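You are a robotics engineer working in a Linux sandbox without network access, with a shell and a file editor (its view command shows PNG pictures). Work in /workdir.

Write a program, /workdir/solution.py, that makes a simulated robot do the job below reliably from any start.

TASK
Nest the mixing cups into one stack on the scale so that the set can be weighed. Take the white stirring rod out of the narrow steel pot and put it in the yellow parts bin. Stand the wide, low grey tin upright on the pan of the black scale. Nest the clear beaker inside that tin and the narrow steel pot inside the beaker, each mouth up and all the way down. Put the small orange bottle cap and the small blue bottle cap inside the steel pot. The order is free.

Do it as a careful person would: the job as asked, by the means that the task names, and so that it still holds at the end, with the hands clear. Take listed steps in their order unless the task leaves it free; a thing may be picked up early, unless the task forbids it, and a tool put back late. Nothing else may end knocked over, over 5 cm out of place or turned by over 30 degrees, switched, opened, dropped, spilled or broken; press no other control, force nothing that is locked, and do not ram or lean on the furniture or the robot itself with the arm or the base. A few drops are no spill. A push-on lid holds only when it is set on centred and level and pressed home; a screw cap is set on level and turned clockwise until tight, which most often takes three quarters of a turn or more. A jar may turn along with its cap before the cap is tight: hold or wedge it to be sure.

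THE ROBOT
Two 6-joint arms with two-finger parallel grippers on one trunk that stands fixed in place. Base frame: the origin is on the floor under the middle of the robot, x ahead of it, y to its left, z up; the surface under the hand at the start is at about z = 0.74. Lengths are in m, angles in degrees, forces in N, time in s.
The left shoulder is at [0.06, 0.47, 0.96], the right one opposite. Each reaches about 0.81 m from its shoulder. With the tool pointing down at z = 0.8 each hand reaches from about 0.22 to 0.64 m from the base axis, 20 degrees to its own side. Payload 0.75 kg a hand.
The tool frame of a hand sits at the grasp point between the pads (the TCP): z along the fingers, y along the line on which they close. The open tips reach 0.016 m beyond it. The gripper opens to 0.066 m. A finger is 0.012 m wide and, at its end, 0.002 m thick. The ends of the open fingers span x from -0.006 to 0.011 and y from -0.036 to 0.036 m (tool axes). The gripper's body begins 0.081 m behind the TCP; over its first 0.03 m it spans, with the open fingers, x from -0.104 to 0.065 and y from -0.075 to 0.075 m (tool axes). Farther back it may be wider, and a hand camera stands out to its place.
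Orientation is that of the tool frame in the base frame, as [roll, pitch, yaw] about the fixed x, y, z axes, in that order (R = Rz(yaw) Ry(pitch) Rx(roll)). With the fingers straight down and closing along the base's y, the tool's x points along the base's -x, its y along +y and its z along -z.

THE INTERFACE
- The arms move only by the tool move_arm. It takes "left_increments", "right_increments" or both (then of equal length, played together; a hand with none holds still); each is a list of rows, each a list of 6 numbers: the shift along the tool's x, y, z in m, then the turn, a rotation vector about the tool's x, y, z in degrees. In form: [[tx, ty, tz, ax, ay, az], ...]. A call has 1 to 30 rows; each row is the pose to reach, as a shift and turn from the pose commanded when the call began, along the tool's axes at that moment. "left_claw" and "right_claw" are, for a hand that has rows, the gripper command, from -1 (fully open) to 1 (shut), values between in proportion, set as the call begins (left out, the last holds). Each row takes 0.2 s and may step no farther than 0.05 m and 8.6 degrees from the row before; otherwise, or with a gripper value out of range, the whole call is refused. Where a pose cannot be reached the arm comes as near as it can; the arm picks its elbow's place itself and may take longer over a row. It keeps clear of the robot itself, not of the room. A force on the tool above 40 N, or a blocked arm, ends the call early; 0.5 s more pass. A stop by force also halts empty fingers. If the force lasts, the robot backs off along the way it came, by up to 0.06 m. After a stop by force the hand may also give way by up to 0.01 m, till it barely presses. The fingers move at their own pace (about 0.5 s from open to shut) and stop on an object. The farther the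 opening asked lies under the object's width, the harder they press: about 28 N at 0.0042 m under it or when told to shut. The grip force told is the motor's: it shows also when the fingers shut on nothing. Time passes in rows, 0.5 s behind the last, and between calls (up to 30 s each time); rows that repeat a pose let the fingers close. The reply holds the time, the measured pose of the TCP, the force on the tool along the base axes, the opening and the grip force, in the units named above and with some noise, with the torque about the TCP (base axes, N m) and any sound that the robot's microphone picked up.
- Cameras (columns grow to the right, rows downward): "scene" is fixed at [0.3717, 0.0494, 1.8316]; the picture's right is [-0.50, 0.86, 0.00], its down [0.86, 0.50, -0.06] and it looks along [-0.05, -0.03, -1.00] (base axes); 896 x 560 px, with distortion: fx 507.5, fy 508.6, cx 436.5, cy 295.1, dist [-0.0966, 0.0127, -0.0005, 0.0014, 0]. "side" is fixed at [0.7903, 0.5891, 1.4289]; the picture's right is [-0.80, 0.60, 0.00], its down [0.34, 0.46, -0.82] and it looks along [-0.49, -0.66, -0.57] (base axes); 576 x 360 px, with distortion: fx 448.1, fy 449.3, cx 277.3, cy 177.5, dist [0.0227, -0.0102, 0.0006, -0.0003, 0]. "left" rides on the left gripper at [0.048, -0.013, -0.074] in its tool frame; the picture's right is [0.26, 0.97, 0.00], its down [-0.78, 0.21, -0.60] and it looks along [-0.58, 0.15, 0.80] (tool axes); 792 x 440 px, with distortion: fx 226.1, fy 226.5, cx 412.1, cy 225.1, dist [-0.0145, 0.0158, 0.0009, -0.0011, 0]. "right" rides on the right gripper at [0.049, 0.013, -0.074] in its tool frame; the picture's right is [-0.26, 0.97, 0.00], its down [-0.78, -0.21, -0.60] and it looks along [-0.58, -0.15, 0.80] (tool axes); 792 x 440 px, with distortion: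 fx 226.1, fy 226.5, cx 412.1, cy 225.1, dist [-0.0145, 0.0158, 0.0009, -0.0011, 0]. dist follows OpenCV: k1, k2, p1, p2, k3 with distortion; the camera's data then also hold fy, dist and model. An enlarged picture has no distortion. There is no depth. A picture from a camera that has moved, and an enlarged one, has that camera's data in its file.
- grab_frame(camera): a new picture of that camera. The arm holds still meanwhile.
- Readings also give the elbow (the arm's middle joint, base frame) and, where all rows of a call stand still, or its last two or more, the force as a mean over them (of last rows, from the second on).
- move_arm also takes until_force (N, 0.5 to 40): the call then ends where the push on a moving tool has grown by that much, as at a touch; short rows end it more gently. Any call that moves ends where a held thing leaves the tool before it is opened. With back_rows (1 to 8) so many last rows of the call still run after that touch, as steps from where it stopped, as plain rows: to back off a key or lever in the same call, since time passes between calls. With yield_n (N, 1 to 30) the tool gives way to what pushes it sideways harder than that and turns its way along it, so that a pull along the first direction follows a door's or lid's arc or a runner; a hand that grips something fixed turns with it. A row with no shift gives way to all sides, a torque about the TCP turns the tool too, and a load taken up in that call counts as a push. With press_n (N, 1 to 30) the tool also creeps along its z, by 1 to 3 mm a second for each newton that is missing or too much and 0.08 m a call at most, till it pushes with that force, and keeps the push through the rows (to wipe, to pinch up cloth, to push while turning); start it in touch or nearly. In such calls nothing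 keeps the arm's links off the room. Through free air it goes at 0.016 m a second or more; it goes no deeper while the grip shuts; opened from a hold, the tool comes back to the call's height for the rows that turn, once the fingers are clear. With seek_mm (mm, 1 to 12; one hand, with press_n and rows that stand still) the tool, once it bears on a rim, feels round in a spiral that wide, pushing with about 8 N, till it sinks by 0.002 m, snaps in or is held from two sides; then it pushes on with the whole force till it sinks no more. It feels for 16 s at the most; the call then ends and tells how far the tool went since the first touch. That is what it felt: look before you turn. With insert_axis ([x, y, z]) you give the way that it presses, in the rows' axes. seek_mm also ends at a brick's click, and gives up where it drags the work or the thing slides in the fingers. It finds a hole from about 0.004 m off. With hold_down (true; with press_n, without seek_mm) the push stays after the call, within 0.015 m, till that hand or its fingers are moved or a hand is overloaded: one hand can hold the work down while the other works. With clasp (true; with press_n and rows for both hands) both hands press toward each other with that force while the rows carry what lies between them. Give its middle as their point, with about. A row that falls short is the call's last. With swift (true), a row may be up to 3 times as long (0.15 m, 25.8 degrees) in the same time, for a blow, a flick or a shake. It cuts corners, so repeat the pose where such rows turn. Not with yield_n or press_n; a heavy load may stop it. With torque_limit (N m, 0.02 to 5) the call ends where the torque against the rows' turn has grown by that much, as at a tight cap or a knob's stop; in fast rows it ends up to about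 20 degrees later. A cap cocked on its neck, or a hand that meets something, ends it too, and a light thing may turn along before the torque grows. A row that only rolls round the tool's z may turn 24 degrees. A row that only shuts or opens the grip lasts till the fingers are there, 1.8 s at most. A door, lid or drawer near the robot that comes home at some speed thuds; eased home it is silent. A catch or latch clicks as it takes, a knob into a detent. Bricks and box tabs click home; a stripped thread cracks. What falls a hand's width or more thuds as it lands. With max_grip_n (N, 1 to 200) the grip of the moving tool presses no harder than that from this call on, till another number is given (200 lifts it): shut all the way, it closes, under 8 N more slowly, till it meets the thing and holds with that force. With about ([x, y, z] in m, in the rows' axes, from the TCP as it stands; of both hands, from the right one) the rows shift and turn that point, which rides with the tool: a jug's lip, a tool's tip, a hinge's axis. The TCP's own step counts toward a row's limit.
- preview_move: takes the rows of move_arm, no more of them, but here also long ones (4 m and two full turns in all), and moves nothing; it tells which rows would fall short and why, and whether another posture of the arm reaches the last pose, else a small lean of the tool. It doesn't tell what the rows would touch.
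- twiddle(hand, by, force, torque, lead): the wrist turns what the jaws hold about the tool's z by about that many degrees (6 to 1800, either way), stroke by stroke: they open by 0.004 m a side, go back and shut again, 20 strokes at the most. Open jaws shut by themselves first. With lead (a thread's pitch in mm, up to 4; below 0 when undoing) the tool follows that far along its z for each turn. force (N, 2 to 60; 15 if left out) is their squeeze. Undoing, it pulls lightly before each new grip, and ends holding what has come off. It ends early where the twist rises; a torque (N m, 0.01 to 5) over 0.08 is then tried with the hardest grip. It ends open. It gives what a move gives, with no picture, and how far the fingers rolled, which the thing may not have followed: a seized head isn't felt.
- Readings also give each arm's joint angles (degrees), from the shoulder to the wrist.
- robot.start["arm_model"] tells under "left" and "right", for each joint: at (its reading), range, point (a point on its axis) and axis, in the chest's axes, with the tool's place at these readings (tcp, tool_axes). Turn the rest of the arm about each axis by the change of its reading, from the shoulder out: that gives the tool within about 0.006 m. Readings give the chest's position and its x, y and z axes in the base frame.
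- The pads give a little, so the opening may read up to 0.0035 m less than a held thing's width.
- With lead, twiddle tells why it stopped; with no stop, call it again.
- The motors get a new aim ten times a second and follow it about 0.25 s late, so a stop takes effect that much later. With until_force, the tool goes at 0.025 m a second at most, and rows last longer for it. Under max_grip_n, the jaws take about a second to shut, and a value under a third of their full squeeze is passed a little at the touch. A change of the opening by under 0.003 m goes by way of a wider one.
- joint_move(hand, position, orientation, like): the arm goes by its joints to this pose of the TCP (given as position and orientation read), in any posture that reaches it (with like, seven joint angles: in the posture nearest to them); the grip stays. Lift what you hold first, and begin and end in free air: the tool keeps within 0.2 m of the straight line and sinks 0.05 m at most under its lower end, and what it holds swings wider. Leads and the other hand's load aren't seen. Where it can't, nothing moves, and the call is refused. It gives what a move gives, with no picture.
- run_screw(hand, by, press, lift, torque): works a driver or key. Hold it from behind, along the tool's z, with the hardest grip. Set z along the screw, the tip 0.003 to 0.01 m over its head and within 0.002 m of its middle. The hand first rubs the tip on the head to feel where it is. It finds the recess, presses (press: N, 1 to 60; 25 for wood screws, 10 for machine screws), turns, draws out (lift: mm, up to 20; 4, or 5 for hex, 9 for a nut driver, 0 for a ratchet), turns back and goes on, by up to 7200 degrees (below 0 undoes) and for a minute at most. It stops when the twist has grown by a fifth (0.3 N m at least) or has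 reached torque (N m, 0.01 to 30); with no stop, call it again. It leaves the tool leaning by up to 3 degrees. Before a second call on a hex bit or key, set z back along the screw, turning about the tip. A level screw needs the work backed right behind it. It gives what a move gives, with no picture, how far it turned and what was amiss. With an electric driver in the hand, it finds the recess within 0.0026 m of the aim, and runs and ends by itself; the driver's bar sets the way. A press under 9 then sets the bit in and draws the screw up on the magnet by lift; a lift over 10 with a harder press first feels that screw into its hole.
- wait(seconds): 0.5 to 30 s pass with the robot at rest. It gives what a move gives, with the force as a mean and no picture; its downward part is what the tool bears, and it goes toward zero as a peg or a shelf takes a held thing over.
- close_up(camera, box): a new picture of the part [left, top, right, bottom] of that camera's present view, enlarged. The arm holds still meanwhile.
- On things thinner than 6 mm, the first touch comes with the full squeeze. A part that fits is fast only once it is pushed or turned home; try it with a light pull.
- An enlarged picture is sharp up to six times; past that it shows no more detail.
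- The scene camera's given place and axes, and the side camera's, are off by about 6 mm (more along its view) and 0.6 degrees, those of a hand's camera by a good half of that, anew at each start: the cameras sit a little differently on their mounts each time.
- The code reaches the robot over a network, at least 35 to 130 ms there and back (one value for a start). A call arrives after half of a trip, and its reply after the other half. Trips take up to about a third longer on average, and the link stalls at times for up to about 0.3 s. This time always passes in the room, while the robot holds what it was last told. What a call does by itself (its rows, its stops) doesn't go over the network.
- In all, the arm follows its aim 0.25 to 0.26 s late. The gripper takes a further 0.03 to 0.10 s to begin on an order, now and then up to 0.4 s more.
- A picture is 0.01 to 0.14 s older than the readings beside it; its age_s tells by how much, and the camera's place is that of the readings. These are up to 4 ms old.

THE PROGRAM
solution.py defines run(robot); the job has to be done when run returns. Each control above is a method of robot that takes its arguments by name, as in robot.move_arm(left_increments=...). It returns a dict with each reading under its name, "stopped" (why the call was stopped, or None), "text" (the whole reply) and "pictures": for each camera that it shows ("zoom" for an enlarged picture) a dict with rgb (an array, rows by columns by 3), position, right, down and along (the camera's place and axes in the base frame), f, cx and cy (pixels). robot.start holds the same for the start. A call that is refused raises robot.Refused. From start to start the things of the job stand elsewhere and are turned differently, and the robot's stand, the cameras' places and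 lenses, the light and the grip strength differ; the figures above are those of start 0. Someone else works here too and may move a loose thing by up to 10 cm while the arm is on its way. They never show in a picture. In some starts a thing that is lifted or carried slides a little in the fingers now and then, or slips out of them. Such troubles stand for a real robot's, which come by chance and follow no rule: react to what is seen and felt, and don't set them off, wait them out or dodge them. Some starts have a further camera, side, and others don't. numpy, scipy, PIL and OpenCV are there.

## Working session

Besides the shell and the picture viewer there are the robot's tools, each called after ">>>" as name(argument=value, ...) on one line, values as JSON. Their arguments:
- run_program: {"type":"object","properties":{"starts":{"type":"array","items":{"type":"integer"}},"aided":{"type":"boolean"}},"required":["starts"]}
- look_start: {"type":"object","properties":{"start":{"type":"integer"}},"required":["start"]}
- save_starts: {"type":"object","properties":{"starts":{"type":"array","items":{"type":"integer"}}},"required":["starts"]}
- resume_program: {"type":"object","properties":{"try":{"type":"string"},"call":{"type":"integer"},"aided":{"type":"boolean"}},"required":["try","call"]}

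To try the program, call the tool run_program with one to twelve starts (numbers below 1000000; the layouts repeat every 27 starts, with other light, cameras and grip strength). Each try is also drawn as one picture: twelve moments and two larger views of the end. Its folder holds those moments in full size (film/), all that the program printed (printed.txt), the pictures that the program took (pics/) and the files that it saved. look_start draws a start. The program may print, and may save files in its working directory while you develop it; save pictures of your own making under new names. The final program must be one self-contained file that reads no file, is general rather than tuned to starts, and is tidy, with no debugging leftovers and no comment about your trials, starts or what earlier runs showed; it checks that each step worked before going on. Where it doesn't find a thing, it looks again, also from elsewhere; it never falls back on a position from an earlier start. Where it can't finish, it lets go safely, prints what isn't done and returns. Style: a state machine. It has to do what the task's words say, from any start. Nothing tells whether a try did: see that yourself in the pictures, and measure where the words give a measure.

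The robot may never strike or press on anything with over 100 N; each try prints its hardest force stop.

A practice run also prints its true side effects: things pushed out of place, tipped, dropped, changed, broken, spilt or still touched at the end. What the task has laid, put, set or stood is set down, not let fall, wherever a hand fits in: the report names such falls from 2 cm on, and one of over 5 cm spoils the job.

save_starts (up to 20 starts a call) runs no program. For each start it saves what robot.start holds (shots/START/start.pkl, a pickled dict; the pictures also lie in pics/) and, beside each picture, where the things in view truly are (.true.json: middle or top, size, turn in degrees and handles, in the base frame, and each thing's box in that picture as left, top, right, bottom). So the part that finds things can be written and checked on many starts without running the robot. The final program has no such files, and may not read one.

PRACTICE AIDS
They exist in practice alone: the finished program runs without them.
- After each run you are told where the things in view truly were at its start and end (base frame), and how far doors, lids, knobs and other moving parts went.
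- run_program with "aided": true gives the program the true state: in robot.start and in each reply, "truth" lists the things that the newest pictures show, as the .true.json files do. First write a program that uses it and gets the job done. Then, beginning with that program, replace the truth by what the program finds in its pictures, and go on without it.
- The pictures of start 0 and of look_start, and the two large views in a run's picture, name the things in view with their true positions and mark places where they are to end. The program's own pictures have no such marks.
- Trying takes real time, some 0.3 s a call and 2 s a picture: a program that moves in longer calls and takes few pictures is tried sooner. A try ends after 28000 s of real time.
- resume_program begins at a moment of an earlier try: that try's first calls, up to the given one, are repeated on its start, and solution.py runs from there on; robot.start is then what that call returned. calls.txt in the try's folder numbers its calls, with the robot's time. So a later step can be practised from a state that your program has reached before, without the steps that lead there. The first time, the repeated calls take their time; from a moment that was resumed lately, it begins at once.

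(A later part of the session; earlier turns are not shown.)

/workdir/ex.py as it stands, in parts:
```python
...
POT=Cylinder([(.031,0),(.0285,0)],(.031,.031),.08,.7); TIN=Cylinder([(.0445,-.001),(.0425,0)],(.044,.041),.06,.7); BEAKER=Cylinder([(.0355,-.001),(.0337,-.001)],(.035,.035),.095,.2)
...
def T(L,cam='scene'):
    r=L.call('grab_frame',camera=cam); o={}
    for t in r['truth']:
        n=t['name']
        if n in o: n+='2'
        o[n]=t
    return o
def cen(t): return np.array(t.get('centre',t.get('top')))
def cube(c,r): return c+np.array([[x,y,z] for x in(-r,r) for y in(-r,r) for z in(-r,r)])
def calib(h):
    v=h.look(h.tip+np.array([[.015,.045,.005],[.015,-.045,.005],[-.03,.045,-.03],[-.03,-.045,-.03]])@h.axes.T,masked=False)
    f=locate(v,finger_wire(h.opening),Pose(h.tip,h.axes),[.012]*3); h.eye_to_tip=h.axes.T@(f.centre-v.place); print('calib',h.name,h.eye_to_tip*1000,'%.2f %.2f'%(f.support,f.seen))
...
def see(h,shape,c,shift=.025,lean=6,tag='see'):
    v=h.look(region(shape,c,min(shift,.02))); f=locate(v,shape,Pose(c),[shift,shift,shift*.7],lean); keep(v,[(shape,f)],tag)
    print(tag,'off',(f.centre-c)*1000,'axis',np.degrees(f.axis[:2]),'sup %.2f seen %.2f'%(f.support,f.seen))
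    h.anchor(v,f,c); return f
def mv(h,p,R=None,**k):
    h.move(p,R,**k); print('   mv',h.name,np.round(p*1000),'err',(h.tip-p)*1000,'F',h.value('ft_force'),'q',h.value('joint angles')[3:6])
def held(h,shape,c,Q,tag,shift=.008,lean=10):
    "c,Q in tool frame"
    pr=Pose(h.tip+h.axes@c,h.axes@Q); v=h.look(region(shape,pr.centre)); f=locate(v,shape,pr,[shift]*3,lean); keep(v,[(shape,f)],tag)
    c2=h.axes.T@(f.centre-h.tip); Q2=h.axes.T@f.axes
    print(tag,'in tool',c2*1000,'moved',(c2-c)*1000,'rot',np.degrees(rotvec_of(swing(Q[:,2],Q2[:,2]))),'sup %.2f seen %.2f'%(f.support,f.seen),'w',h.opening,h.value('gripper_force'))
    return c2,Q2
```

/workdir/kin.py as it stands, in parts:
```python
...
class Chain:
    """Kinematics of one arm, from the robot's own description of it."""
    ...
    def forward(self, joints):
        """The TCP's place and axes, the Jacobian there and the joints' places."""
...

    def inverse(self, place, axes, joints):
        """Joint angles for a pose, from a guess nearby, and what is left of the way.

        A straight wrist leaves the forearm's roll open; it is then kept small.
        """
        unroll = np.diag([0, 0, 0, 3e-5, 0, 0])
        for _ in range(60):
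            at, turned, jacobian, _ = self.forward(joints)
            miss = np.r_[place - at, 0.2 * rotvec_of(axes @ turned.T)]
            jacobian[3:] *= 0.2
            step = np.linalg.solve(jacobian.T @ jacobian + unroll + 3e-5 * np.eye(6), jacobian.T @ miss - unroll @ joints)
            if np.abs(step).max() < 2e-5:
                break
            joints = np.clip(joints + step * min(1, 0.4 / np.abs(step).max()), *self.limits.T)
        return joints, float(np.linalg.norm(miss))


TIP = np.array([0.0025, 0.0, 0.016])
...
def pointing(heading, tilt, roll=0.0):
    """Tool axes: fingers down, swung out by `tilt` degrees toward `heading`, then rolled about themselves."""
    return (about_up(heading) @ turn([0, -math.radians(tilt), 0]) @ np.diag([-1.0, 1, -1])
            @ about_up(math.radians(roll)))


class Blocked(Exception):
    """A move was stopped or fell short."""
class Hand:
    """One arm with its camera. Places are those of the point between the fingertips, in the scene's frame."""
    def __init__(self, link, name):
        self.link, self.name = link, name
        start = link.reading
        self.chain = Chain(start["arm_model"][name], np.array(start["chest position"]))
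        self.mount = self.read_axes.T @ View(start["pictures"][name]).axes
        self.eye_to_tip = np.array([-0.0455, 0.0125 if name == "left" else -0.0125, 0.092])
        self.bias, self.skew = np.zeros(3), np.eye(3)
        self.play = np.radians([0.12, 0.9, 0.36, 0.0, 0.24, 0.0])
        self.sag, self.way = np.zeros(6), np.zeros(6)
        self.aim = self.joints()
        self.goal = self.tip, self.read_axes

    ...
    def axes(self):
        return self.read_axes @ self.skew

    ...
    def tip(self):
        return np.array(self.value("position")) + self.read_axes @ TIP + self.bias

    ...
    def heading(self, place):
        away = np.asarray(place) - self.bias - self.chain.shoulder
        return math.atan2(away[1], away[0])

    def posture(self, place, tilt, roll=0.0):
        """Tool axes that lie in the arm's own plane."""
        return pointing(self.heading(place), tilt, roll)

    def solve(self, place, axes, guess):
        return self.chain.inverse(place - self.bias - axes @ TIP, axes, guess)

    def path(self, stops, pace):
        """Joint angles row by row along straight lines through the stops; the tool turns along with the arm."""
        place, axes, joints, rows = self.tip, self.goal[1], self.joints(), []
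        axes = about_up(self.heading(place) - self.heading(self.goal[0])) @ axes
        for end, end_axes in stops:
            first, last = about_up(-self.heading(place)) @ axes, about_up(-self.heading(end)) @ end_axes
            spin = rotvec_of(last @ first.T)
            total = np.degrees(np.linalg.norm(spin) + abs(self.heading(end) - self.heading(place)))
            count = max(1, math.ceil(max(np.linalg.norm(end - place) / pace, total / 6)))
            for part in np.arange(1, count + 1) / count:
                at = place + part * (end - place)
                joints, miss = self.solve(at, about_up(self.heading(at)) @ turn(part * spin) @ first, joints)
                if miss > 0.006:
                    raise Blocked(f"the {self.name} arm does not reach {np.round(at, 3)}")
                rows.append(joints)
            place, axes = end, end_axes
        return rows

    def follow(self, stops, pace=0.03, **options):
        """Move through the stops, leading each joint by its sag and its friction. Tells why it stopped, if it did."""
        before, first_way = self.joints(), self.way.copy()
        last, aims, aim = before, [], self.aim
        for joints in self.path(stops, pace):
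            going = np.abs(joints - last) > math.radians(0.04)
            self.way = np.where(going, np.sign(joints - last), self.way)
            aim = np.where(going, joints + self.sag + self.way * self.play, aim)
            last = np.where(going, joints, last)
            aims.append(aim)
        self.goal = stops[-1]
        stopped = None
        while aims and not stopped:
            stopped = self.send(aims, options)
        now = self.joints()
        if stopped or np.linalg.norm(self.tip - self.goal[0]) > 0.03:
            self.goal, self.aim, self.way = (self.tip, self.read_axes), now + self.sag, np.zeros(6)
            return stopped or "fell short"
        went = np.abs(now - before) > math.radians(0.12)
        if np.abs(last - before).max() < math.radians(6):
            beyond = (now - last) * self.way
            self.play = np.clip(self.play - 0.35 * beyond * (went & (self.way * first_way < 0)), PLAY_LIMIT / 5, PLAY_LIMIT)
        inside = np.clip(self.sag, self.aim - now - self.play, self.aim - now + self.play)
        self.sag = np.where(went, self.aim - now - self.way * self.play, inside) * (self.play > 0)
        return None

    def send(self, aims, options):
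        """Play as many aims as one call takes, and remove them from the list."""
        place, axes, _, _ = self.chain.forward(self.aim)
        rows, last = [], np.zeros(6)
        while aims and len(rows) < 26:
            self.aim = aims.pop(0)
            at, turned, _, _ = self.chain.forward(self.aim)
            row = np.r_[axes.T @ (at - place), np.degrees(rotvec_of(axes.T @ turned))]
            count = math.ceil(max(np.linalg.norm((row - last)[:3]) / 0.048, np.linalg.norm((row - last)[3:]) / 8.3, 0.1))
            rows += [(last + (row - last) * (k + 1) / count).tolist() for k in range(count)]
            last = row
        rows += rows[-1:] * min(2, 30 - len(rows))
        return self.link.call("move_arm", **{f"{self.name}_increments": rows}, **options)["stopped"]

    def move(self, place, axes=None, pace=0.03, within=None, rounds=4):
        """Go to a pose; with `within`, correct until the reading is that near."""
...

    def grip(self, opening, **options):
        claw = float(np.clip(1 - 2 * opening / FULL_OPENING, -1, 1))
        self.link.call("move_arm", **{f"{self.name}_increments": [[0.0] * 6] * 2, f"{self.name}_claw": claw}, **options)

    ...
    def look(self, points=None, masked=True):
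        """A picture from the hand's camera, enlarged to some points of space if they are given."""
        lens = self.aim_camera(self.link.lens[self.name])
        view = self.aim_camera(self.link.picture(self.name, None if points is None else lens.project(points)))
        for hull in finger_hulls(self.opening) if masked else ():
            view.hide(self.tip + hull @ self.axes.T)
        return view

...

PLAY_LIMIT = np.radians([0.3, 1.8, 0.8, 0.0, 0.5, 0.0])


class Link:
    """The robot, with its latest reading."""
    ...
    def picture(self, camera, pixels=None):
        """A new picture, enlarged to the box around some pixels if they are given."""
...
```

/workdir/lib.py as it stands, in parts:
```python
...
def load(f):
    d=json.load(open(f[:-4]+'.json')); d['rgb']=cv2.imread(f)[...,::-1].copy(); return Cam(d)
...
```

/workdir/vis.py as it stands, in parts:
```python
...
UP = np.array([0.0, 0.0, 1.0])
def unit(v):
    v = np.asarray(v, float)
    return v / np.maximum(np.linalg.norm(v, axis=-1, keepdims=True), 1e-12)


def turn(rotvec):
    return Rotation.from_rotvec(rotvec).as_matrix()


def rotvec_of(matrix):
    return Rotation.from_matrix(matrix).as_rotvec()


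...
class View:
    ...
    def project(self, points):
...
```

>>> run_program(starts=[1,2,3], aided=true)

```text
start 1: the program ran to its end; ended at 190 s after 148 calls; force stops 0; side effects: none; picture: runs/009_start1/film.png
truly, at the start (base frame, m): stirring rod middle [0.35, 0.189, 0.816], turned -90.0 degrees; repair kit bin middle [0.54, 0.268, 0.802], turned 0.0 degrees; scrap tin middle [0.319, -0.25, 0.77], turned 75.0 degrees; bench scale pan top [0.518, 0.018, 0.758], turned -90.0 degrees; lab beaker middle [0.444, -0.222, 0.787], turned -70.0 degrees; stirrer pot middle [0.35, 0.208, 0.78], turned -90.0 degrees; lid middle [0.33, 0.088, 0.748], turned -90.0 degrees; lid middle [0.33, -0.042, 0.748], turned -90.0 degrees; bench scale tare button middle [0.414, -0.037, 0.759], slid to -0.0 (shut 0.0, open 0.002); bench scale middle [0.5, 0.018, 0.749], turned -90.0 degrees
truly, at the end (base frame, m): stirring rod middle [0.35, 0.189, 0.816], turned -90.0 degrees; repair kit bin middle [0.54, 0.268, 0.802], turned 0.0 degrees; scrap tin middle [0.319, -0.25, 0.77], turned 75.0 degrees; bench scale pan top [0.518, 0.018, 0.758], turned -90.0 degrees; lab beaker middle [0.444, -0.222, 0.787], turned -70.0 degrees; stirrer pot middle [0.35, 0.208, 0.78], turned -90.0 degrees; lid middle [0.33, 0.088, 0.748], turned -90.0 degrees; lid middle [0.33, -0.042, 0.748], turned -90.0 degrees; stator middle [0.5, -0.55, 0.907], turned 95.0 degrees; pad of route cards middle [0.37, 0.5, 0.745], turned -90.0 degrees
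truly, parts that move: bench scale tare button slides from 0 (shut) to 2 (open) mm: -0 at the start, -0 to -0 on the way, -0 at the end; index button slides from 0 (shut) to 4 (open) mm: -0 at the start, -0 to -0 on the way, -0 at the end; barcode scanner trigger turns from 0 (shut) to 12 (open) degrees: -0 at the start, -0 to -0 on the way, -0 at the end; air valve turns from 0 (shut) to 90 (open) degrees: 90 at the start, 90 to 90 on the way, 90 at the end
right hand would fall short: row 2 (row 2: the arm would meet the robot's body; short by 0.014 m and 0.0 degrees; no clear posture reaches the last pose from here; it does with the tool turned by [-13.0, 7.0, 0.0] degrees about the base axes)
0.26 -0.154 [(0, False), (10, False), (20, False), (25, False), (30, False), (35, False), (40, False), (45, True)]
every row is in reach
0.27 -0.25 [(0, False), (10, False), (20, False), (25, False), (30, False), (35, False), (40, False), (45, False)]
every row is in reach
0.31 -0.336 [(0, False), (10, False), (20, False), (25, False), (30, False), (35, False), (40, False), (45, False)]
right hand would fall short: row 2 (row 2: the arm would meet the robot's body; short by 0.029 m and 0.0 degrees; no clear posture reaches the last pose from here; it does with the tool turned by [-6.0, 25.0, 15.0] degrees about the base axes)
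0.24 -0.3 [(0, False), (10, False), (20, True), (25, True), (30, True), (35, True), (40, True), (45, True)]

start 2: the program ran to its end; ended at 195 s after 148 calls; force stops 0; side effects: none; picture: runs/009_start2/film.png
truly, at the start (base frame, m): stirring rod middle [0.35, 0.14, 0.816], turned -90.0 degrees; repair kit bin middle [0.502, 0.235, 0.802], turned -17.0 degrees; scrap tin middle [0.459, -0.296, 0.77], turned 137.0 degrees; bench scale pan top [0.518, -0.031, 0.758], turned -90.0 degrees; lab beaker middle [0.537, -0.182, 0.787], turned -4.0 degrees; stirrer pot middle [0.35, 0.159, 0.78], turned -90.0 degrees; lid middle [0.33, 0.039, 0.748], turned -90.0 degrees; lid middle [0.33, -0.091, 0.748], turned -90.0 degrees; bench scale tare button middle [0.414, -0.086, 0.759], slid to -0.0 (shut 0.0, open 0.002); bench scale middle [0.5, -0.031, 0.749], turned -90.0 degrees; barcode scanner middle [0.69, 0.259, 0.836], turned 90.0 degrees
truly, at the end (base frame, m): stirring rod middle [0.35, 0.14, 0.816], turned -90.0 degrees; repair kit bin middle [0.502, 0.235, 0.802], turned -17.0 degrees; scrap tin middle [0.459, -0.296, 0.77], turned 137.0 degrees; bench scale pan top [0.518, -0.031, 0.758], turned -90.0 degrees; lab beaker middle [0.537, -0.182, 0.787], turned -4.0 degrees; stirrer pot middle [0.35, 0.159, 0.78], turned -90.0 degrees; lid middle [0.33, 0.039, 0.748], turned -90.0 degrees; lid middle [0.33, -0.091, 0.748], turned -90.0 degrees; stator middle [0.5, -0.55, 0.907], turned 95.0 degrees; pad of route cards middle [0.37, 0.5, 0.745], turned -90.0 degrees
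truly, parts that move: bench scale tare button slides from 0 (shut) to 2 (open) mm: -0 at the start, -0 to -0 on the way, -0 at the end; index button slides from 0 (shut) to 4 (open) mm: -0 at the start, -0 to -0 on the way, -0 at the end; barcode scanner trigger turns from 0 (shut) to 12 (open) degrees: -0 at the start, -0 to -0 on the way, -0 at the end; air valve turns from 0 (shut) to 90 (open) degrees: 90 at the start, 90 to 90 on the way, 90 at the end
right hand would fall short: row 2 (row 2: the arm would meet the robot's body; short by 0.015 m and 0.0 degrees; no clear posture reaches the last pose from here; it does with the tool turned by [-13.0, 7.0, 0.0] degrees about the base axes)
0.26 -0.154 [(0, False), (10, False), (20, False), (25, False), (30, False), (35, False), (40, True), (45, True)]
every row is in reach
0.27 -0.25 [(0, False), (10, False), (20, False), (25, False), (30, False), (35, False), (40, False), (45, False)]
every row is in reach
0.31 -0.336 [(0, False), (10, False), (20, False), (25, False), (30, False), (35, False), (40, False), (45, False)]
right hand would fall short: row 2 (row 2: the arm would meet the robot's body; short by 0.03 m and 0.0 degrees; no clear posture reaches the last pose from here; it does with the tool turned by [-6.0, 25.0, 15.0] degrees about the base axes)
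0.24 -0.3 [(0, False), (10, False), (20, True), (25, True), (30, True), (35, True), (40, True), (45, True)]

start 3: the program ran to its end; ended at 184 s after 148 calls; force stops 0; side effects: none; picture: runs/009_start3/film.png
truly, at the start (base frame, m): stirring rod middle [0.4, 0.15, 0.816], turned -90.0 degrees; repair kit bin middle [0.58, 0.277, 0.802], turned -175.0 degrees; scrap tin middle [0.425, -0.235, 0.77], turned 46.0 degrees; bench scale pan top [0.568, -0.021, 0.758], turned -90.0 degrees; lab beaker middle [0.559, -0.299, 0.787], turned 122.0 degrees; stirrer pot middle [0.4, 0.169, 0.78], turned -90.0 degrees; lid middle [0.38, 0.049, 0.748], turned -90.0 degrees; lid middle [0.38, -0.081, 0.748], turned -90.0 degrees; bench scale tare button middle [0.464, -0.076, 0.759], slid to -0.0 (shut 0.0, open 0.002); bench scale middle [0.55, -0.021, 0.749], turned -90.0 degrees
truly, at the end (base frame, m): stirring rod middle [0.4, 0.15, 0.816], turned -90.0 degrees; repair kit bin middle [0.58, 0.277, 0.802], turned -175.0 degrees; scrap tin middle [0.425, -0.235, 0.77], turned 46.0 degrees; bench scale pan top [0.568, -0.021, 0.758], turned -90.0 degrees; lab beaker middle [0.559, -0.299, 0.787], turned 122.0 degrees; stirrer pot middle [0.4, 0.169, 0.78], turned -90.0 degrees; lid middle [0.38, 0.049, 0.748], turned -90.0 degrees; lid middle [0.38, -0.081, 0.748], turned -90.0 degrees; pad of route cards middle [0.42, 0.5, 0.745], turned -90.0 degrees; stator middle [0.55, -0.55, 0.907], turned 95.0 degrees
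truly, parts that move: bench scale tare button slides from 0 (shut) to 2 (open) mm: -0 at the start, -0 to -0 on the way, -0 at the end; barcode scanner trigger turns from 0 (shut) to 12 (open) degrees: -0 at the start, -0 to -0 on the way, -0 at the end; air valve turns from 0 (shut) to 90 (open) degrees: 90 at the start, 90 to 90 on the way, 90 at the end
right hand would fall short: row 2 (row 2: the arm would meet the robot's body; short by 0.014 m and 0.0 degrees; no clear posture reaches the last pose from here; it does with the tool turned by [-13.0, 7.0, 0.0] degrees about the base axes)
0.26 -0.154 [(0, False), (10, False), (20, False), (25, False), (30, False), (35, False), (40, False), (45, True)]
every row is in reach
0.27 -0.25 [(0, False), (10, False), (20, False), (25, False), (30, False), (35, False), (40, False), (45, False)]
every row is in reach
0.31 -0.336 [(0, False), (10, False), (20, False), (25, False), (30, False), (35, False), (40, False), (45, False)]
right hand would fall short: row 2 (row 2: the arm would meet the robot's body; short by 0.029 m and 0.0 degrees; no clear posture reaches the last pose from here; it does with the tool turned by [-6.0, 25.0, 15.0] degrees about the base axes)
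0.24 -0.3 [(0, False), (10, False), (20, True), (25, True), (30, True), (35, True), (40, True), (45, True)]
```

```bash
cd /workdir; cat > t7.py <<'E'
from kin import *
import pickle
np.set_printoptions(suppress=True,precision=2,linewidth=200)
for s in (1,2,3):
    st=pickle.load(open(f'shots/{s}/start.pkl','rb')); log=pickle.load(open(f'runs/009_start{s}/log.pkl','rb'))
    for hn in('right','left'):
        ch=Chain(st['arm_model'][hn],np.array(st['chest position'])); rows=[e for e in log if e['h']==hn]
        print(s,hn,'err rms by k',[(np.sqrt(np.mean([e['err']**2 for e in rows[k::4]],0))*1000).round(1).tolist() for k in range(4)],'maxF %.0f'%max(np.linalg.norm(e['F']) for e in rows))
        for j in (0,1,2,4):
            X=[];Y=[]
            for e in rows:
                if abs(e['q'][j]-e['b'][j])<np.radians(.3): continue
                at,_,J,P=ch.forward(e['q']); w=np.sign(e['q'][j]-e['b'][j])
                if w!=e['way'][j]: continue
                hand=P[4]+.6*(at-P[4]); lever=lambda p,j: np.cross(J[3:,j],p-P[j])[2]
                g=lever(hand,j)+(lever((P[2]+P[4])/2,j)*.8 if j<3 else 0)
                X.append([1,g,w,w*abs(g)] if j else [1,w]); Y.append(np.degrees(e['aim'][j]-e['q'][j]))
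            X=np.array(X);Y=np.array(Y); c=np.linalg.lstsq(X,Y,rcond=None)[0]
            X2=X[:,1:] if j else X; c2=np.linalg.lstsq(X2,Y,rcond=None)[0]
            print('   j',j,len(Y),c,'rms %.2f'%np.std(X@c-Y),'| no const',c2,'rms %.2f'%np.std(X2@c2-Y),'g',X[:,1].min().round(2),X[:,1].max().round(2))
E
python t7.py
```

```text
1 right err rms by k [[3.3, 2.4, 5.2], [2.3, 1.8, 3.2], [1.6, 1.8, 3.5], [1.3, 1.4, 2.0]] maxF 28
   j 0 41 [0.18 0.1 ] rms 0.25 | no const [0.18 0.1 ] rms 0.25 g -1.0 1.0
   j 1 50 [0.72 1.59 0.34 0.98] rms 0.24 | no const [0.57 0.1  1.29] rms 0.30 g -0.91 -0.31
   j 2 56 [-0.34 -0.26  1.54 -2.34] rms 0.37 | no const [ 0.45  1.4  -2.04] rms 0.37 g -0.5 -0.43
   j 4 49 [ 0.22  3.75  0.14 -0.42] rms 0.33 | no const [ 1.    0.12 -0.12] rms 0.34 g -0.09 -0.04
1 left err rms by k [[2.3, 2.1, 2.8], [1.5, 1.5, 3.0], [1.2, 1.5, 3.9], [1.5, 1.5, 4.2]] maxF 32
   j 0 37 [0.05 0.03] rms 0.27 | no const [0.05 0.03] rms 0.27 g -1.0 1.0
   j 1 51 [0.37 1.13 0.22 1.35] rms 0.28 | no const [0.55 0.17 1.41] rms 0.29 g -0.88 -0.23
   j 2 56 [ 5.37 12.02 -2.53  6.64] rms 0.61 | no const [ 0.23 -1.03  3.43] rms 0.65 g -0.5 -0.42
   j 4 49 [-0.3  -4.93  0.38 -0.06] rms 0.42 | no const [-0.11  0.36  0.19] rms 0.43 g -0.09 -0.01
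2 right err rms by k [[2.6, 2.5, 3.1], [1.9, 1.5, 2.7], [1.2, 1.2, 2.5], [1.3, 0.8, 2.1]] maxF 25
   j 0 38 [0.06 0.17] rms 0.22 | no const [0.06 0.17] rms 0.22 g -1.0 1.0
   j 1 50 [0.94 2.09 0.37 0.97] rms 0.26 | no const [0.73 0.05 1.41] rms 0.33 g -0.92 -0.42
   j 2 55 [-3.68 -7.99  1.29 -2.02] rms 0.41 | no const [-0.    0.14  0.35] rms 0.46 g -0.5 -0.4
   j 4 50 [ 0.14  3.55  0.24 -1.85] rms 0.40 | no const [ 1.42  0.24 -1.72] rms 0.40 g -0.09 -0.0
2 left err rms by k [[2.3, 2.5, 4.1], [1.8, 1.7, 3.7], [1.4, 1.7, 3.1], [1.2, 1.0, 1.4]] maxF 30
   j 0 40 [0.06 0.11] rms 0.15 | no const [0.06 0.11] rms 0.15 g -1.0 1.0
   j 1 49 [1.17 2.26 0.21 1.1 ] rms 0.21 | no const [ 0.64 -0.2   1.62] rms 0.32 g -0.92 -0.4
   j 2 56 [-3.88 -8.33  0.83 -0.77] rms 0.36 | no const [-0.1  -0.38  1.7 ] rms 0.41 g -0.5 -0.41
   j 4 51 [0.35 7.6  0.23 0.46] rms 0.29 | no const [2.74 0.24 0.55] rms 0.30 g -0.09 -0.02
3 right err rms by k [[2.2, 1.7, 4.8], [1.0, 1.0, 5.2], [1.0, 1.5, 3.2], [1.2, 1.1, 2.6]] maxF 32
   j 0 33 [-0.02  0.21] rms 0.19 | no const [-0.02  0.21] rms 0.19 g -1.0 1.0
   j 1 47 [0.79 1.76 0.62 0.8 ] rms 0.22 | no const [0.63 0.3  1.25] rms 0.30 g -0.9 -0.26
   j 2 56 [-3.53 -7.53  1.37 -2.  ] rms 0.38 | no const [0.05 0.2  0.45] rms 0.42 g -0.5 -0.41
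   j 4 51 [ 0.11  4.49  0.22 -0.42] rms 0.34 | no const [ 2.96  0.22 -0.39] rms 0.34 g -0.09 -0.01
3 left err rms by k [[2.9, 2.1, 4.3], [1.9, 1.7, 3.6], [1.7, 2.0, 4.0], [0.9, 1.3, 3.2]] maxF 36
   j 0 35 [0.1  0.08] rms 0.19 | no const [0.1  0.08] rms 0.19 g -1.0 1.0
   j 1 43 [1.51 2.62 0.37 0.96] rms 0.26 | no const [ 0.6  -0.11  1.58] rms 0.38 g -0.91 -0.33
   j 2 55 [ -5.52 -11.45   1.99  -3.32] rms 0.46 | no const [ 0.35  0.6  -0.44] rms 0.52 g -0.5 -0.42
   j 4 48 [ 0.38  7.07  0.16 -0.09] rms 0.31 | no const [ 1.45  0.18 -0.05] rms 0.33 g -0.09 -0.0
```

```bash
cd /workdir; cat > t8.py <<'E'
from kin import *
import pickle
from scipy.optimize import least_squares
np.set_printoptions(suppress=True,precision=2,linewidth=200)
for s in (1,2,3):
    st=pickle.load(open(f'shots/{s}/start.pkl','rb')); log=pickle.load(open(f'runs/009_start{s}/log.pkl','rb'))
    for hn in('right','left'):
        ch=Chain(st['arm_model'][hn],np.array(st['chest position'])); rows=[e for e in log if e['h']==hn and abs(e['q'][4])>.25]
        p0=np.array(st[hn+'_position'])
        pre=[]
        for e in rows:
            at,A,J,P=ch.forward(e['aim']); pre.append((at,A,np.linalg.inv(J),P))
        def res(x,show=False):
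            out=[]; D=np.array([np.degrees(e['aim']-e['q']+Ji@np.r_[x[:3]+np.cross(x[3:],at-p0),x[3:]]) for e,(at,A,Ji,P) in zip(rows,pre)])
            for j in (0,1,2,3,4,5):
                X=[];Y=[]
                for e,(at,A,Ji,P),d in zip(rows,pre,D):
                    w=np.sign(e['q'][j]-e['b'][j])
                    if j in(3,5): X.append([1e-9]);Y.append(d[j]*.3); continue
                    if abs(e['q'][j]-e['b'][j])<np.radians(.3) or w!=e['way'][j]: continue
                    J=np.linalg.inv(Ji); hand=P[4]+.6*(at-P[4]); lever=lambda p,j: np.cross(J[3:,j],p-P[j])[2]
                    g=lever(hand,j)+(lever((P[2]+P[4])/2,j)*.8 if j<3 else 0)
                    X.append([g,w,w*abs(g)] if j==1 else [g,w] if j else [w]); Y.append(d[j])
                X=np.array(X);Y=np.array(Y); c=np.linalg.lstsq(X,Y,rcond=None)[0] if j not in(3,5) else np.zeros(1)
                out.append(X@c-Y)
                if show: print('    j',j,c,'rms %.2f'%np.sqrt(np.mean(out[-1]**2)),end='')
            return np.concatenate(out)
        x=least_squares(res,np.zeros(6)).x
        R0=Rotation.from_euler('xyz',st[hn+'_orientation'],degrees=True).as_matrix()
        print(s,hn,'T',x[:3]*1000,np.degrees(x[3:]),'nominal',np.degrees(rotvec_of(np.diag([-1,1,-1.])@R0.T))); res(x,True); print()
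E
python t8.py
```

```text
1 right T [-0.97 -2.01  5.63] [ 0.92 -0.35  0.01] nominal [ 0.4 -0.4 -0.1]
    j 0 [0.1] rms 0.23    j 1 [1.81 0.32 1.02] rms 0.26    j 2 [-0.16  0.43] rms 0.37    j 3 [0.] rms 0.17    j 4 [4.9  0.12] rms 0.34    j 5 [0.] rms 0.19
1 left T [ 0.46 -0.61  5.33] [-0.68 -0.19  0.24] nominal [-0.5 -0.3  0.2]
    j 0 [0.] rms 0.29    j 1 [1.09 0.16 1.46] rms 0.25    j 2 [1.51 0.57] rms 0.57    j 3 [0.] rms 0.15    j 4 [-3.91  0.36] rms 0.39    j 5 [0.] rms 0.17
2 right T [-0.2  -0.33 10.61] [ 1.33 -0.91  0.01] nominal [ 0.6 -0.2 -0. ]
    j 0 [0.18] rms 0.21    j 1 [1.95 0.38 0.99] rms 0.26    j 2 [1.82 0.32] rms 0.41    j 3 [0.] rms 0.08    j 4 [-0.54  0.12] rms 0.35    j 5 [0.] rms 0.11
2 left T [-0.08 -0.05 11.57] [-1.45 -0.91  0.12] nominal [-0.6 -0.5  0. ]
    j 0 [0.12] rms 0.14    j 1 [2.15 0.17 1.19] rms 0.20    j 2 [0.98 0.45] rms 0.35    j 3 [0.] rms 0.09    j 4 [3.86 0.24] rms 0.28    j 5 [0.] rms 0.11
3 right T [-0.73  0.06  6.83] [ 0.93 -0.61 -0.02] nominal [ 0.4 -0.4 -0.1]
    j 0 [0.23] rms 0.20    j 1 [1.76 0.58 0.88] rms 0.21    j 2 [0.43 0.43] rms 0.41    j 3 [0.] rms 0.09    j 4 [5.03 0.18] rms 0.31    j 5 [0.] rms 0.12
3 left T [-0.88  2.37 10.73] [-1.4  -1.34 -0.18] nominal [-0.6 -0.2  0.1]
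    j 0 [0.06] rms 0.17    j 1 [2.44 0.38 1.01] rms 0.25    j 2 [0.72 0.41] rms 0.46    j 3 [0.] rms 0.11    j 4 [6.72 0.14] rms 0.28    j 5 [0.] rms 0.12
```

```bash
cd /workdir; cat > t9.py <<'E'
from kin import *
import pickle
np.set_printoptions(suppress=True,precision=2,linewidth=200)
s=2;hn='right'
st=pickle.load(open(f'shots/{s}/start.pkl','rb')); log=pickle.load(open(f'runs/009_start{s}/log.pkl','rb'))
ch=Chain(st['arm_model'][hn],np.array(st['chest position'])); rows=[e for e in log if e['h']==hn]
for e in rows[:32]:
    at,A,J,P=ch.forward(e['q']); tau=J.T@np.r_[e['F'],e['T']]; k=[0,1,2,4]
    print('%.2f %2.0f'%(e['d'],e['t']),'mv',np.degrees(e['q']-e['b'])[k].round(1),'aim-q',np.degrees(e['aim']-e['q'])[k],'tau',tau[k],'raw-q',(np.array(e['raw'])[ch.used]-np.degrees(e['q']))[k].round(1))
E
python t9.py
```

```text
0.47 28 mv [  6.8  26.2   6.7 -60.3] aim-q [ 0.26  0.87 -1.07  0.31] tau [-0.65  0.66  4.22  2.54] raw-q [-0.   0.  -0.1  0. ]
0.47 28 mv [-0.2 -1.7 -2.9  4.5] aim-q [-0.12 -1.13 -1.14  0.65] tau [ 0.81  3.16  1.4  -0.22] raw-q [-0.   0.1 -0.1  0.1]
0.47 28 mv [-0.3  1.2  2.4 -4.1] aim-q [ 0.04  0.94 -0.7   0.62] tau [-0.18 -3.1  -2.63 -0.5 ] raw-q [ 0.1 -0.  -0.  -0. ]
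0.47 28 mv [ 1.2 -1.7  1.8  0. ] aim-q [ 0.24 -0.83 -0.62  0.38] tau [-0.54  0.56 -3.89 -2.34] raw-q [ 0.1  0.  -0.  -0. ]
0.31  1 mv [  0.7 -12.3   6.   33. ] aim-q [-0.13 -0.52 -0.47  0.85] tau [-0.19 -0.37 -4.4  -2.99] raw-q [-0.  0. -0.  0.]
0.31  1 mv [-0.4 -1.  -2.2  4.3] aim-q [-0.35 -0.36 -1.35  0.68] tau [ 0.28  2.31  1.58 -0.72] raw-q [ 0. -0.  0. -0.]
0.31  1 mv [-0.1  1.6  2.1 -3.6] aim-q [-0.29  1.24 -0.32  0.  ] tau [ 0.23 -1.85 -1.79  0.3 ] raw-q [-0.   0.1 -0.  -0. ]
0.31  1 mv [ 1.2 -1.4  1.8 -0.9] aim-q [ 0.26 -0.9  -0.06  0.24] tau [-0.27 -0.02 -4.19 -2.5 ] raw-q [ 0.  0. -0.  0.]
0.61 37 mv [  3.6  34.1 -47.3 -22.3] aim-q [ 0.04  0.39  0.22 -0.74] tau [-0.73  1.56  5.59  3.71] raw-q [ 0.  -0.   0.1 -0.1]
0.61 37 mv [-0.5 -0.7 -2.   2.9] aim-q [-0.14 -2.    0.32 -0.47] tau [0.65 4.3  2.69 0.4 ] raw-q [-0.  -0.  -0.1  0.1]
0.61 37 mv [ 0.2 -0.1  3.3 -3.7] aim-q [ 0.28 -1.87  1.27 -0.92] tau [-0.26 -0.57 -4.66 -3.03] raw-q [-0.   0.  -0.1  0.1]
0.61 37 mv [ 1.  -1.4  3.4 -1.6] aim-q [ 0.22 -2.09  0.79 -0.47] tau [-0.72  0.42 -4.9  -3.4 ] raw-q [-0.   0.1 -0.1  0.1]
0.36 20 mv [ -2.8 -37.8  44.    9.4] aim-q [ 0.22 -0.77  0.02  0.5 ] tau [ 0.56 -0.11 -4.36 -3.  ] raw-q [ 0. -0. -0. -0.]
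0.36 20 mv [ 0.8  1.1 -4.1  4.7] aim-q [ 0.2   0.83 -0.63  0.27] tau [-0.41  1.07  4.61  2.18] raw-q [ 0.  -0.  -0.1  0. ]
0.36 20 mv [-0.6  0.1  3.3 -3.9] aim-q [ 0.23  1.01  0.19 -0.42] tau [ 0.74 -1.86 -2.04 -0.21] raw-q [ 0.1  0.  -0.  -0. ]
0.36 20 mv [ 1.4 -1.7  1.6 -0.2] aim-q [ 0.46 -0.56  0.23 -0.4 ] tau [-0.5   0.01 -4.19 -2.38] raw-q [-0.   0.  -0.1  0. ]
0.44 18 mv [ -5.1  20.4 -14.1  -4.3] aim-q [-0.16  0.75 -0.47 -0.35] tau [0.53 0.61 4.31 2.74] raw-q [-0.   0.  -0.1  0. ]
0.44 18 mv [-0.4 -1.2 -2.4  4.1] aim-q [-0.2  -1.3  -0.4  -0.08] tau [ 0.62  3.56  2.29 -0.12] raw-q [-0. -0. -0. -0.]
0.44 18 mv [-0.2  1.   2.5 -4.4] aim-q [-0.01  0.47  0.34 -0.01] tau [-0.03 -2.47 -2.53 -0.44] raw-q [ 0.1 -0.   0.1  0. ]
0.44 18 mv [ 1.  -1.7  2.  -0.1] aim-q [ 0.33 -1.45  0.39  0.06] tau [-0.57  0.55 -4.01 -2.51] raw-q [ 0.1 -0.   0.  -0. ]
0.43 33 mv [  6.   -8.9  11.5 -16.9] aim-q [ 0.48 -0.92  0.38 -0.68] tau [-0.59  0.22 -4.19 -2.14] raw-q [-0.   0.1 -0.  -0. ]
0.43 33 mv [ 0.3 -1.4 -2.1  2.6] aim-q [ 0.34 -0.59 -0.74  0.12] tau [-0.53  3.69  3.02  0.5 ] raw-q [ 0.1  0.  -0.   0.1]
0.43 33 mv [-0.2  2.6  2.1 -3.8] aim-q [ 0.14  0.6   0.26 -0.1 ] tau [ 0.42 -2.47 -2.54 -0.54] raw-q [ 0.  -0.1 -0.   0. ]
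0.43 33 mv [ 0.9 -1.6  1.5  0.3] aim-q [ 0.72 -1.36  0.48  0.15] tau [-0.45  0.86 -3.48 -2.39] raw-q [ 0.  -0.   0.  -0.1]
0.42 48 mv [  3.6  -7.9  11.3 -19.7] aim-q [-0.08 -0.7   0.1   0.06] tau [-0.21  0.7  -3.45 -1.44] raw-q [ 0.1  0.  -0.1  0.1]
0.42 48 mv [-1.2 -1.2 -3.   4.5] aim-q [-0.17 -0.82 -0.63  0.37] tau [1.03 3.7  3.43 0.94] raw-q [ 0.   0.  -0.  -0.1]
0.42 48 mv [ 0.2  2.5  2.1 -4. ] aim-q [ 0.23  0.32  0.72 -0.26] tau [-0.02 -2.17 -2.06 -0.7 ] raw-q [ 0.1  0.  -0.   0.1]
0.42 48 mv [ 1.4 -1.8  2.1 -0.5] aim-q [ 0.25 -1.36  0.61 -0.02] tau [-0.02  0.62 -3.93 -1.73] raw-q [ 0.   0.  -0.   0.1]
0.52 41 mv [  2.9  20.6 -29.3  15.4] aim-q [-0.24  0.56 -0.6   0.25] tau [0.08 0.89 4.83 2.3 ] raw-q [-0.   0.1 -0.1  0. ]
0.52 41 mv [-0.6 -0.4 -2.3  3. ] aim-q [-0.5  -1.51 -0.67  0.57] tau [-0.47  3.8   2.78  0.55] raw-q [ 0.1  0.  -0.1  0.1]
0.52 41 mv [ 0.   0.9  2.9 -3.8] aim-q [-0.17  0.28 -0.04  0.52] tau [-0.06 -2.5  -2.53 -0.68] raw-q [ 0.   0.  -0.   0.1]
0.52 41 mv [ 0.9 -1.2  0.7  0.4] aim-q [ 0.02 -1.77  0.4   0.35] tau [ 0.18  1.22 -3.7  -2.41] raw-q [-0.   0.1 -0.1  0.1]
```

```bash
cd /workdir; ls -l --time-style=full-iso runs/009_start*/log.pkl runs/009_start*/pics/000_scene.png solution.py | awk '{print $7,$9}'; python - <<'E'
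import json
d=json.load(open('shots/1/pics/000_scene.true.json'))
for t in d['things']: print({k:v for k,v in t.items() if k!='box'})
E
```

```text
13:00:46.681348051 runs/009_start1/log.pkl
00:00:00.000000000 runs/009_start1/pics/000_scene.png
13:00:47.977348105 runs/009_start2/log.pkl
00:00:00.000000000 runs/009_start2/pics/000_scene.png
13:00:46.023036103 runs/009_start3/log.pkl
00:00:00.000000000 runs/009_start3/pics/000_scene.png
12:55:13.587257347 solution.py
{'name': 'stirring rod', 'centre': [0.35, 0.189, 0.816], 'size': [0.012, 0.005, 0.16], 'yaw': -90.0, 'tilt': 30, 'foot_top_z': [0.744, 0.888]}
{'name': 'repair kit bin', 'centre': [0.54, 0.268, 0.802], 'size': [0.15, 0.235, 0.125], 'yaw': 0.0, 'tilt': 0, 'foot_top_z': [0.74, 0.865], 'handles': [[0.54, 0.154, 0.805]]}
{'name': 'scrap tin', 'centre': [0.319, -0.25, 0.77], 'size': [0.09, 0.088, 0.06], 'yaw': 75.0, 'tilt': 0, 'foot_top_z': [0.74, 0.8]}
{'name': 'bench scale pan', 'top': [0.518, 0.018, 0.758], 'size': [0.146, 0.14], 'yaw': -90.0}
{'name': 'lab beaker', 'centre': [0.444, -0.222, 0.787], 'size': [0.075, 0.071, 0.095], 'yaw': -70.0, 'tilt': 0, 'foot_top_z': [0.74, 0.835]}
{'name': 'stirrer pot', 'centre': [0.35, 0.208, 0.78], 'size': [0.064, 0.062, 0.08], 'yaw': -90.0, 'tilt': 0, 'foot_top_z': [0.74, 0.82]}
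{'name': 'lid', 'centre': [0.33, 0.088, 0.748], 'size': [0.036, 0.036, 0.016], 'yaw': -90.0, 'tilt': 0, 'foot_top_z': [0.74, 0.756]}
{'name': 'lid', 'centre': [0.33, -0.042, 0.748], 'size': [0.036, 0.036, 0.016], 'yaw': -90.0, 'tilt': 0, 'foot_top_z': [0.74, 0.756]}
{'name': 'bench scale tare button', 'centre': [0.414, -0.037, 0.759], 'handles': [[0.414, -0.037, 0.761]], 'moves': 'slides', 'axis': [0.0, 0.0, -1.0], 'now': -0.0, 'shut_open': [0.0, 0.002]}
{'name': 'bench scale', 'centre': [0.5, 0.018, 0.749], 'size': [0.17, 0.22, 0.018], 'yaw': -90.0, 'tilt': 0, 'foot_top_z': [0.74, 0.758]}
```

```bash
cd /workdir; python - <<'E'
s=open('kin.py').read()
a=s.index("    def follow(self"); b=s.index("    def send(self")
s=s[:a]+'''    def softness(self, joints):
        """How far each joint sags under the arm's weight, and how far its friction holds it back."""
        at, _, _, points = self.chain.forward(joints)
        elbow, wrist, tcp = (np.array([points[2], points[4], at]) - self.chain.shoulder) @ self.chain.outward(joints)
        load = 0.4 * elbow + 0.8 * wrist + 0.6 * tcp
        return (np.radians([0, -2.0 * load, 0, 0, -2.5 * (tcp - wrist), 0]),
                np.radians([0.12, 0.33 + load, 0.4, 0, 0.2, 0]))

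    def follow(self, stops, pace=0.03, touching=False, **options):
        """Move through the stops, leading each joint by its sag and its friction. Tells why it stopped, if it did."""
        before = last = self.joints()
        aims, aim = [], self.aim
        for joints in self.path(stops, pace, touching):
            sag, play = self.softness(joints)
            going = np.abs(joints - last) > math.radians(0.04)
            self.way = np.where(going, np.sign(joints - last), self.way)
            aim = np.where(going | (play == 0), joints + sag + self.drift + self.way * play, aim)
            last = np.where(going, joints, last)
            aims.append(aim)
        self.goal = stops[-1]
        stopped = None
        while aims and not stopped:
            stopped = self.send(aims, options)
        now = self.joints()
        if stopped or np.linalg.norm(self.tip - self.goal[0]) > 0.035:
            self.goal, self.aim, self.way, self.drift = (self.tip, self.read_axes), now, np.zeros(6), np.zeros(6)
            return stopped or "fell short"
        if not touching:
            sag, play = self.softness(now)
            lead = self.aim - now - sag
            went = (now - before) * self.way > math.radians(0.12)
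            self.drift = np.where(went, lead - self.way * play, np.clip(self.drift, lead - play, lead + play)) * (play > 0)
        return None

'''+s[b:]
s=s.replace('''        self.play = np.radians([0.12, 0.9, 0.36, 0.0, 0.24, 0.0])
        self.sag, self.way = np.zeros(6), np.zeros(6)
        self.aim = self.joints()
''','''        self.drift, self.way = np.zeros(6), np.zeros(6)
        self.aim = self.joints() + self.softness(self.joints())[0]
''')
s=s.replace('''PLAY_LIMIT = np.radians([0.3, 1.8, 0.8, 0.0, 0.5, 0.0])


''','')
s=s.replace('''    def inverse(self''','''    def outward(self, joints):
        """The level direction in which the arm reaches."""
        return turn(self.axes[0] * (joints[0] - self.rest[0])) @ unit(np.cross(self.axes[1], UP))

    def inverse(self''')
s=s.replace("def path(self, stops, pace):","def path(self, stops, pace, touching=False):")
open('kin.py','w').write(s)
from kin import *
import pickle
st=pickle.load(open(f'shots/1/start.pkl','rb'))
for hn in('left','right'):
    ch=Chain(st['arm_model'][hn],np.array(st['chest position'])); q=np.radians(st[hn+'_joint angles'])[ch.used]
    print(ch.outward(q),unit(np.array(st[hn+'_position'])-ch.shoulder),np.degrees(ch.limits).round().tolist())
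E
```

```text
[ 0.63471764 -0.77274415  0.        ] [ 0.61993796 -0.75264343  0.22182155] [[-175.0, 175.0], [-104.0, 70.0], [2.0, 178.0], [-175.0, 175.0], [-105.0, 126.0], [-175.0, 175.0]]
[0.49997699 0.86603869 0.        ] [0.48131223 0.83534667 0.26558327] [[-175.0, 175.0], [-104.0, 70.0], [2.0, 178.0], [-175.0, 175.0], [-105.0, 126.0], [-175.0, 175.0]]
```

```bash
cd /workdir; python - <<'E'
s=open('kin.py').read()
s=s.replace('''    def path(self, stops, pace, touching=False):
        """Joint angles row by row along straight lines through the stops; the tool turns along with the arm."""
        place, axes, joints, rows = self.tip, self.goal[1], self.joints(), []
''','''    def path(self, place, joints, stops, pace):
        """Joint angles row by row along straight lines through the stops; the tool turns along with the arm."""
        axes, rows = self.goal[1], []
''')
s=s.replace('''        before = last = self.joints()
        aims, aim = [], self.aim
        for joints in self.path(stops, pace, touching):
''','''        before, aims, aim = self.joints(), [], self.aim
        start = self.goal[0] if touching else self.tip
        last = self.solve(*self.goal, before)[0] if touching else before
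        for joints in self.path(start, last, stops, pace):
''')
s=s.replace('''    def grip(self''','''    def sink(self, depth):
        """Go straight down, gently and yielding to what is in the way. Tells how far the hand stayed behind."""
        stopped = self.follow([(self.goal[0] - depth * UP, self.goal[1])], 0.005, touching=True)
        if stopped:
            raise Blocked(f"the {self.name} arm stopped: {stopped}")
        return self.tip[2] - self.goal[0][2]

    def grip(self''')
open('kin.py','w').write(s)
E
cat >> ex.py <<'E'
def S(t): return t and (t['centre'],t.get('tilt'),t.get('foot_top_z'))
def top_of(t,name):
    c=cen(t[name]); c[2]=t[name]['foot_top_z'][1]
    if name=='lab beaker': a=math.radians(t[name]['yaw']); c[:2]+=.002*np.array([math.cos(a),math.sin(a)])
    return c
def tilt_for(h,p,reach=.555):
    for t in range(0,70,2):
        w=p-pointing(h.heading(p),t)@TIP-pointing(h.heading(p),t)[:,2]*.2
        if np.linalg.norm(w-h.chain.shoulder)<reach: return t
def park(h):
    p=np.array([.28,.38 if h.name=='left' else -.36,1.06]); up=np.r_[h.tip[:2],max(h.tip[2],.93)]
    h.follow([(up,h.posture(up,tilt_for(h,up,.57) if h.tip[2]<.93 and 0 else math.degrees(math.acos(-h.goal[1][2,2])))),(p,h.posture(p,0))],.04)
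def pick(L,h,name,shape,tilt,depth,side):
    h.grip(.034)
    for k in range(3):
        t=T(L); c=top_of(t,name); g=c.copy()
        for i in range(5): g=c+side*h.posture(g,tilt)[:,1]*(shape.radius-.001)
        back=pointing(h.heading(g),0)[:,0]
        p=g+back*.02+UP*.07; h.follow([(np.r_[p[:2],max(p[2],h.tip[2]-.05)],h.posture(p,tilt)),(p,h.posture(p,tilt))],.04)
        see(h,shape,c,tag='far')
        p=g+UP*.015; mv(h,p,h.posture(p,tilt),within=.002)
        f=see(h,shape,c,.008,3,tag='near')
        if np.linalg.norm(cen(T(L,h.name)[name])[:2]-cen(t[name])[:2])<.003: break
        print('MOVED'); park(h)
    p=g-UP*depth; mv(h,p,h.posture(p,tilt),within=.0015,pace=.01)
    C,Q=h.axes.T@(c-h.tip),h.axes.T
    h.grip(0); h.move(h.tip+UP*.03,pace=.01)
    return held(h,shape,C,Q,'lifted')
def carry(h,C,c,tilt):
    g=c.copy()
    for i in range(5): g=c-h.posture(g,tilt)@h.skew@C
    p=np.r_[h.tip[:2],g[2]+.005]
    print('carry',h.follow([(p,h.posture(p,tilt)),(g,h.posture(g,tilt))],.025)); mv(h,g,within=.002)
E
cat > solution.py <<'E'
import sys; sys.path.insert(0,'/workdir')
from ex import *
def run(robot):
    L=Link(robot); l,r=Hand(L,'left'),Hand(L,'right')
    for h in(l,r): park(h); calib(h)
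    t=T(L); h=r
    pan=cen(t['bench scale pan'])
    for name,shape,dest,clear in(('scrap tin',TIN,.758,.025),('lab beaker',BEAKER,.761,.072)):
        c=np.r_[pan[:2],dest+shape.height+clear]; tilt=tilt_for(h,c-.015*UP); print(name,'tilt',tilt)
        C,Q=pick(L,h,name,shape,tilt,.015,1)
        carry(h,C,c,tilt); C,Q=held(h,shape,C,Q,'over')
        tt=T(L,'right'); c0=pan if name=='scrap tin' else cen(tt['scrap tin'])
        if name!='scrap tin': see(h,TIN,top_of(tt,'scrap tin'),.012,4,'dest')
        g=h.tip+np.r_[(c0-top_of(tt,name))[:2],0]; g[2]+=dest+.008-tt[name]['foot_top_z'][0]; mv(h,np.r_[g[:2],h.tip[2]-.003]); mv(h,g,pace=.01)
        print('lag',h.sink(.014)*1000,S(T(L,'right').get(name)))
        h.grip(.012); h.look(); mv(h,h.tip+UP*.04); park(h); print(S(T(L)[name]))
    h=l; t=T(L); pot=top_of(t,'stirrer pot'); rod=cen(t['stirring rod'])
    ax=np.array([0,-.5,.866]); g=rod+ax*.062
    R=pointing(-math.pi/2,30); h.grip(.04)
    p=g+[0,.03,.06]; h.follow([(p+UP*.03,R),(p,R)]); see(h,POT,pot,tag='rodfar'); h.look(); L.picture('scene',L.lens['scene'].project(cube(pot,.1)))
    mv(h,g+R[:,2]*-.025,R); h.look(); mv(h,g+R[:,2]*.006,R,within=.002); h.grip(0); print('rod w',h.opening); h.look()
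    mv(h,h.tip+ax*.03); mv(h,h.tip+ax*.1+UP*.02); print('rod w',h.opening,S(T(L,'left').get('stirring rod'))); h.look()
    b=cen(t['repair kit bin']); p=np.r_[b[:2]+[0,-.06],1.0]
    R1=pointing(-math.pi/2,-10)
    print(robot.preview_move(left_increments=[[0,0,0,0,0,1]])['text'][:50])
    try:
        mv(h,p,pointing(-math.pi/2,10)); mv(h,p-UP*.1,pointing(-math.pi/2,20)); print(S(T(L,'left').get('stirring rod')))
    except Blocked as e: print(e)
    h.look(); h.grip(.02); mv(h,h.tip+UP*.1); park(h); print(S(T(L).get('stirring rod')))
E
```

```text
(no output)
```

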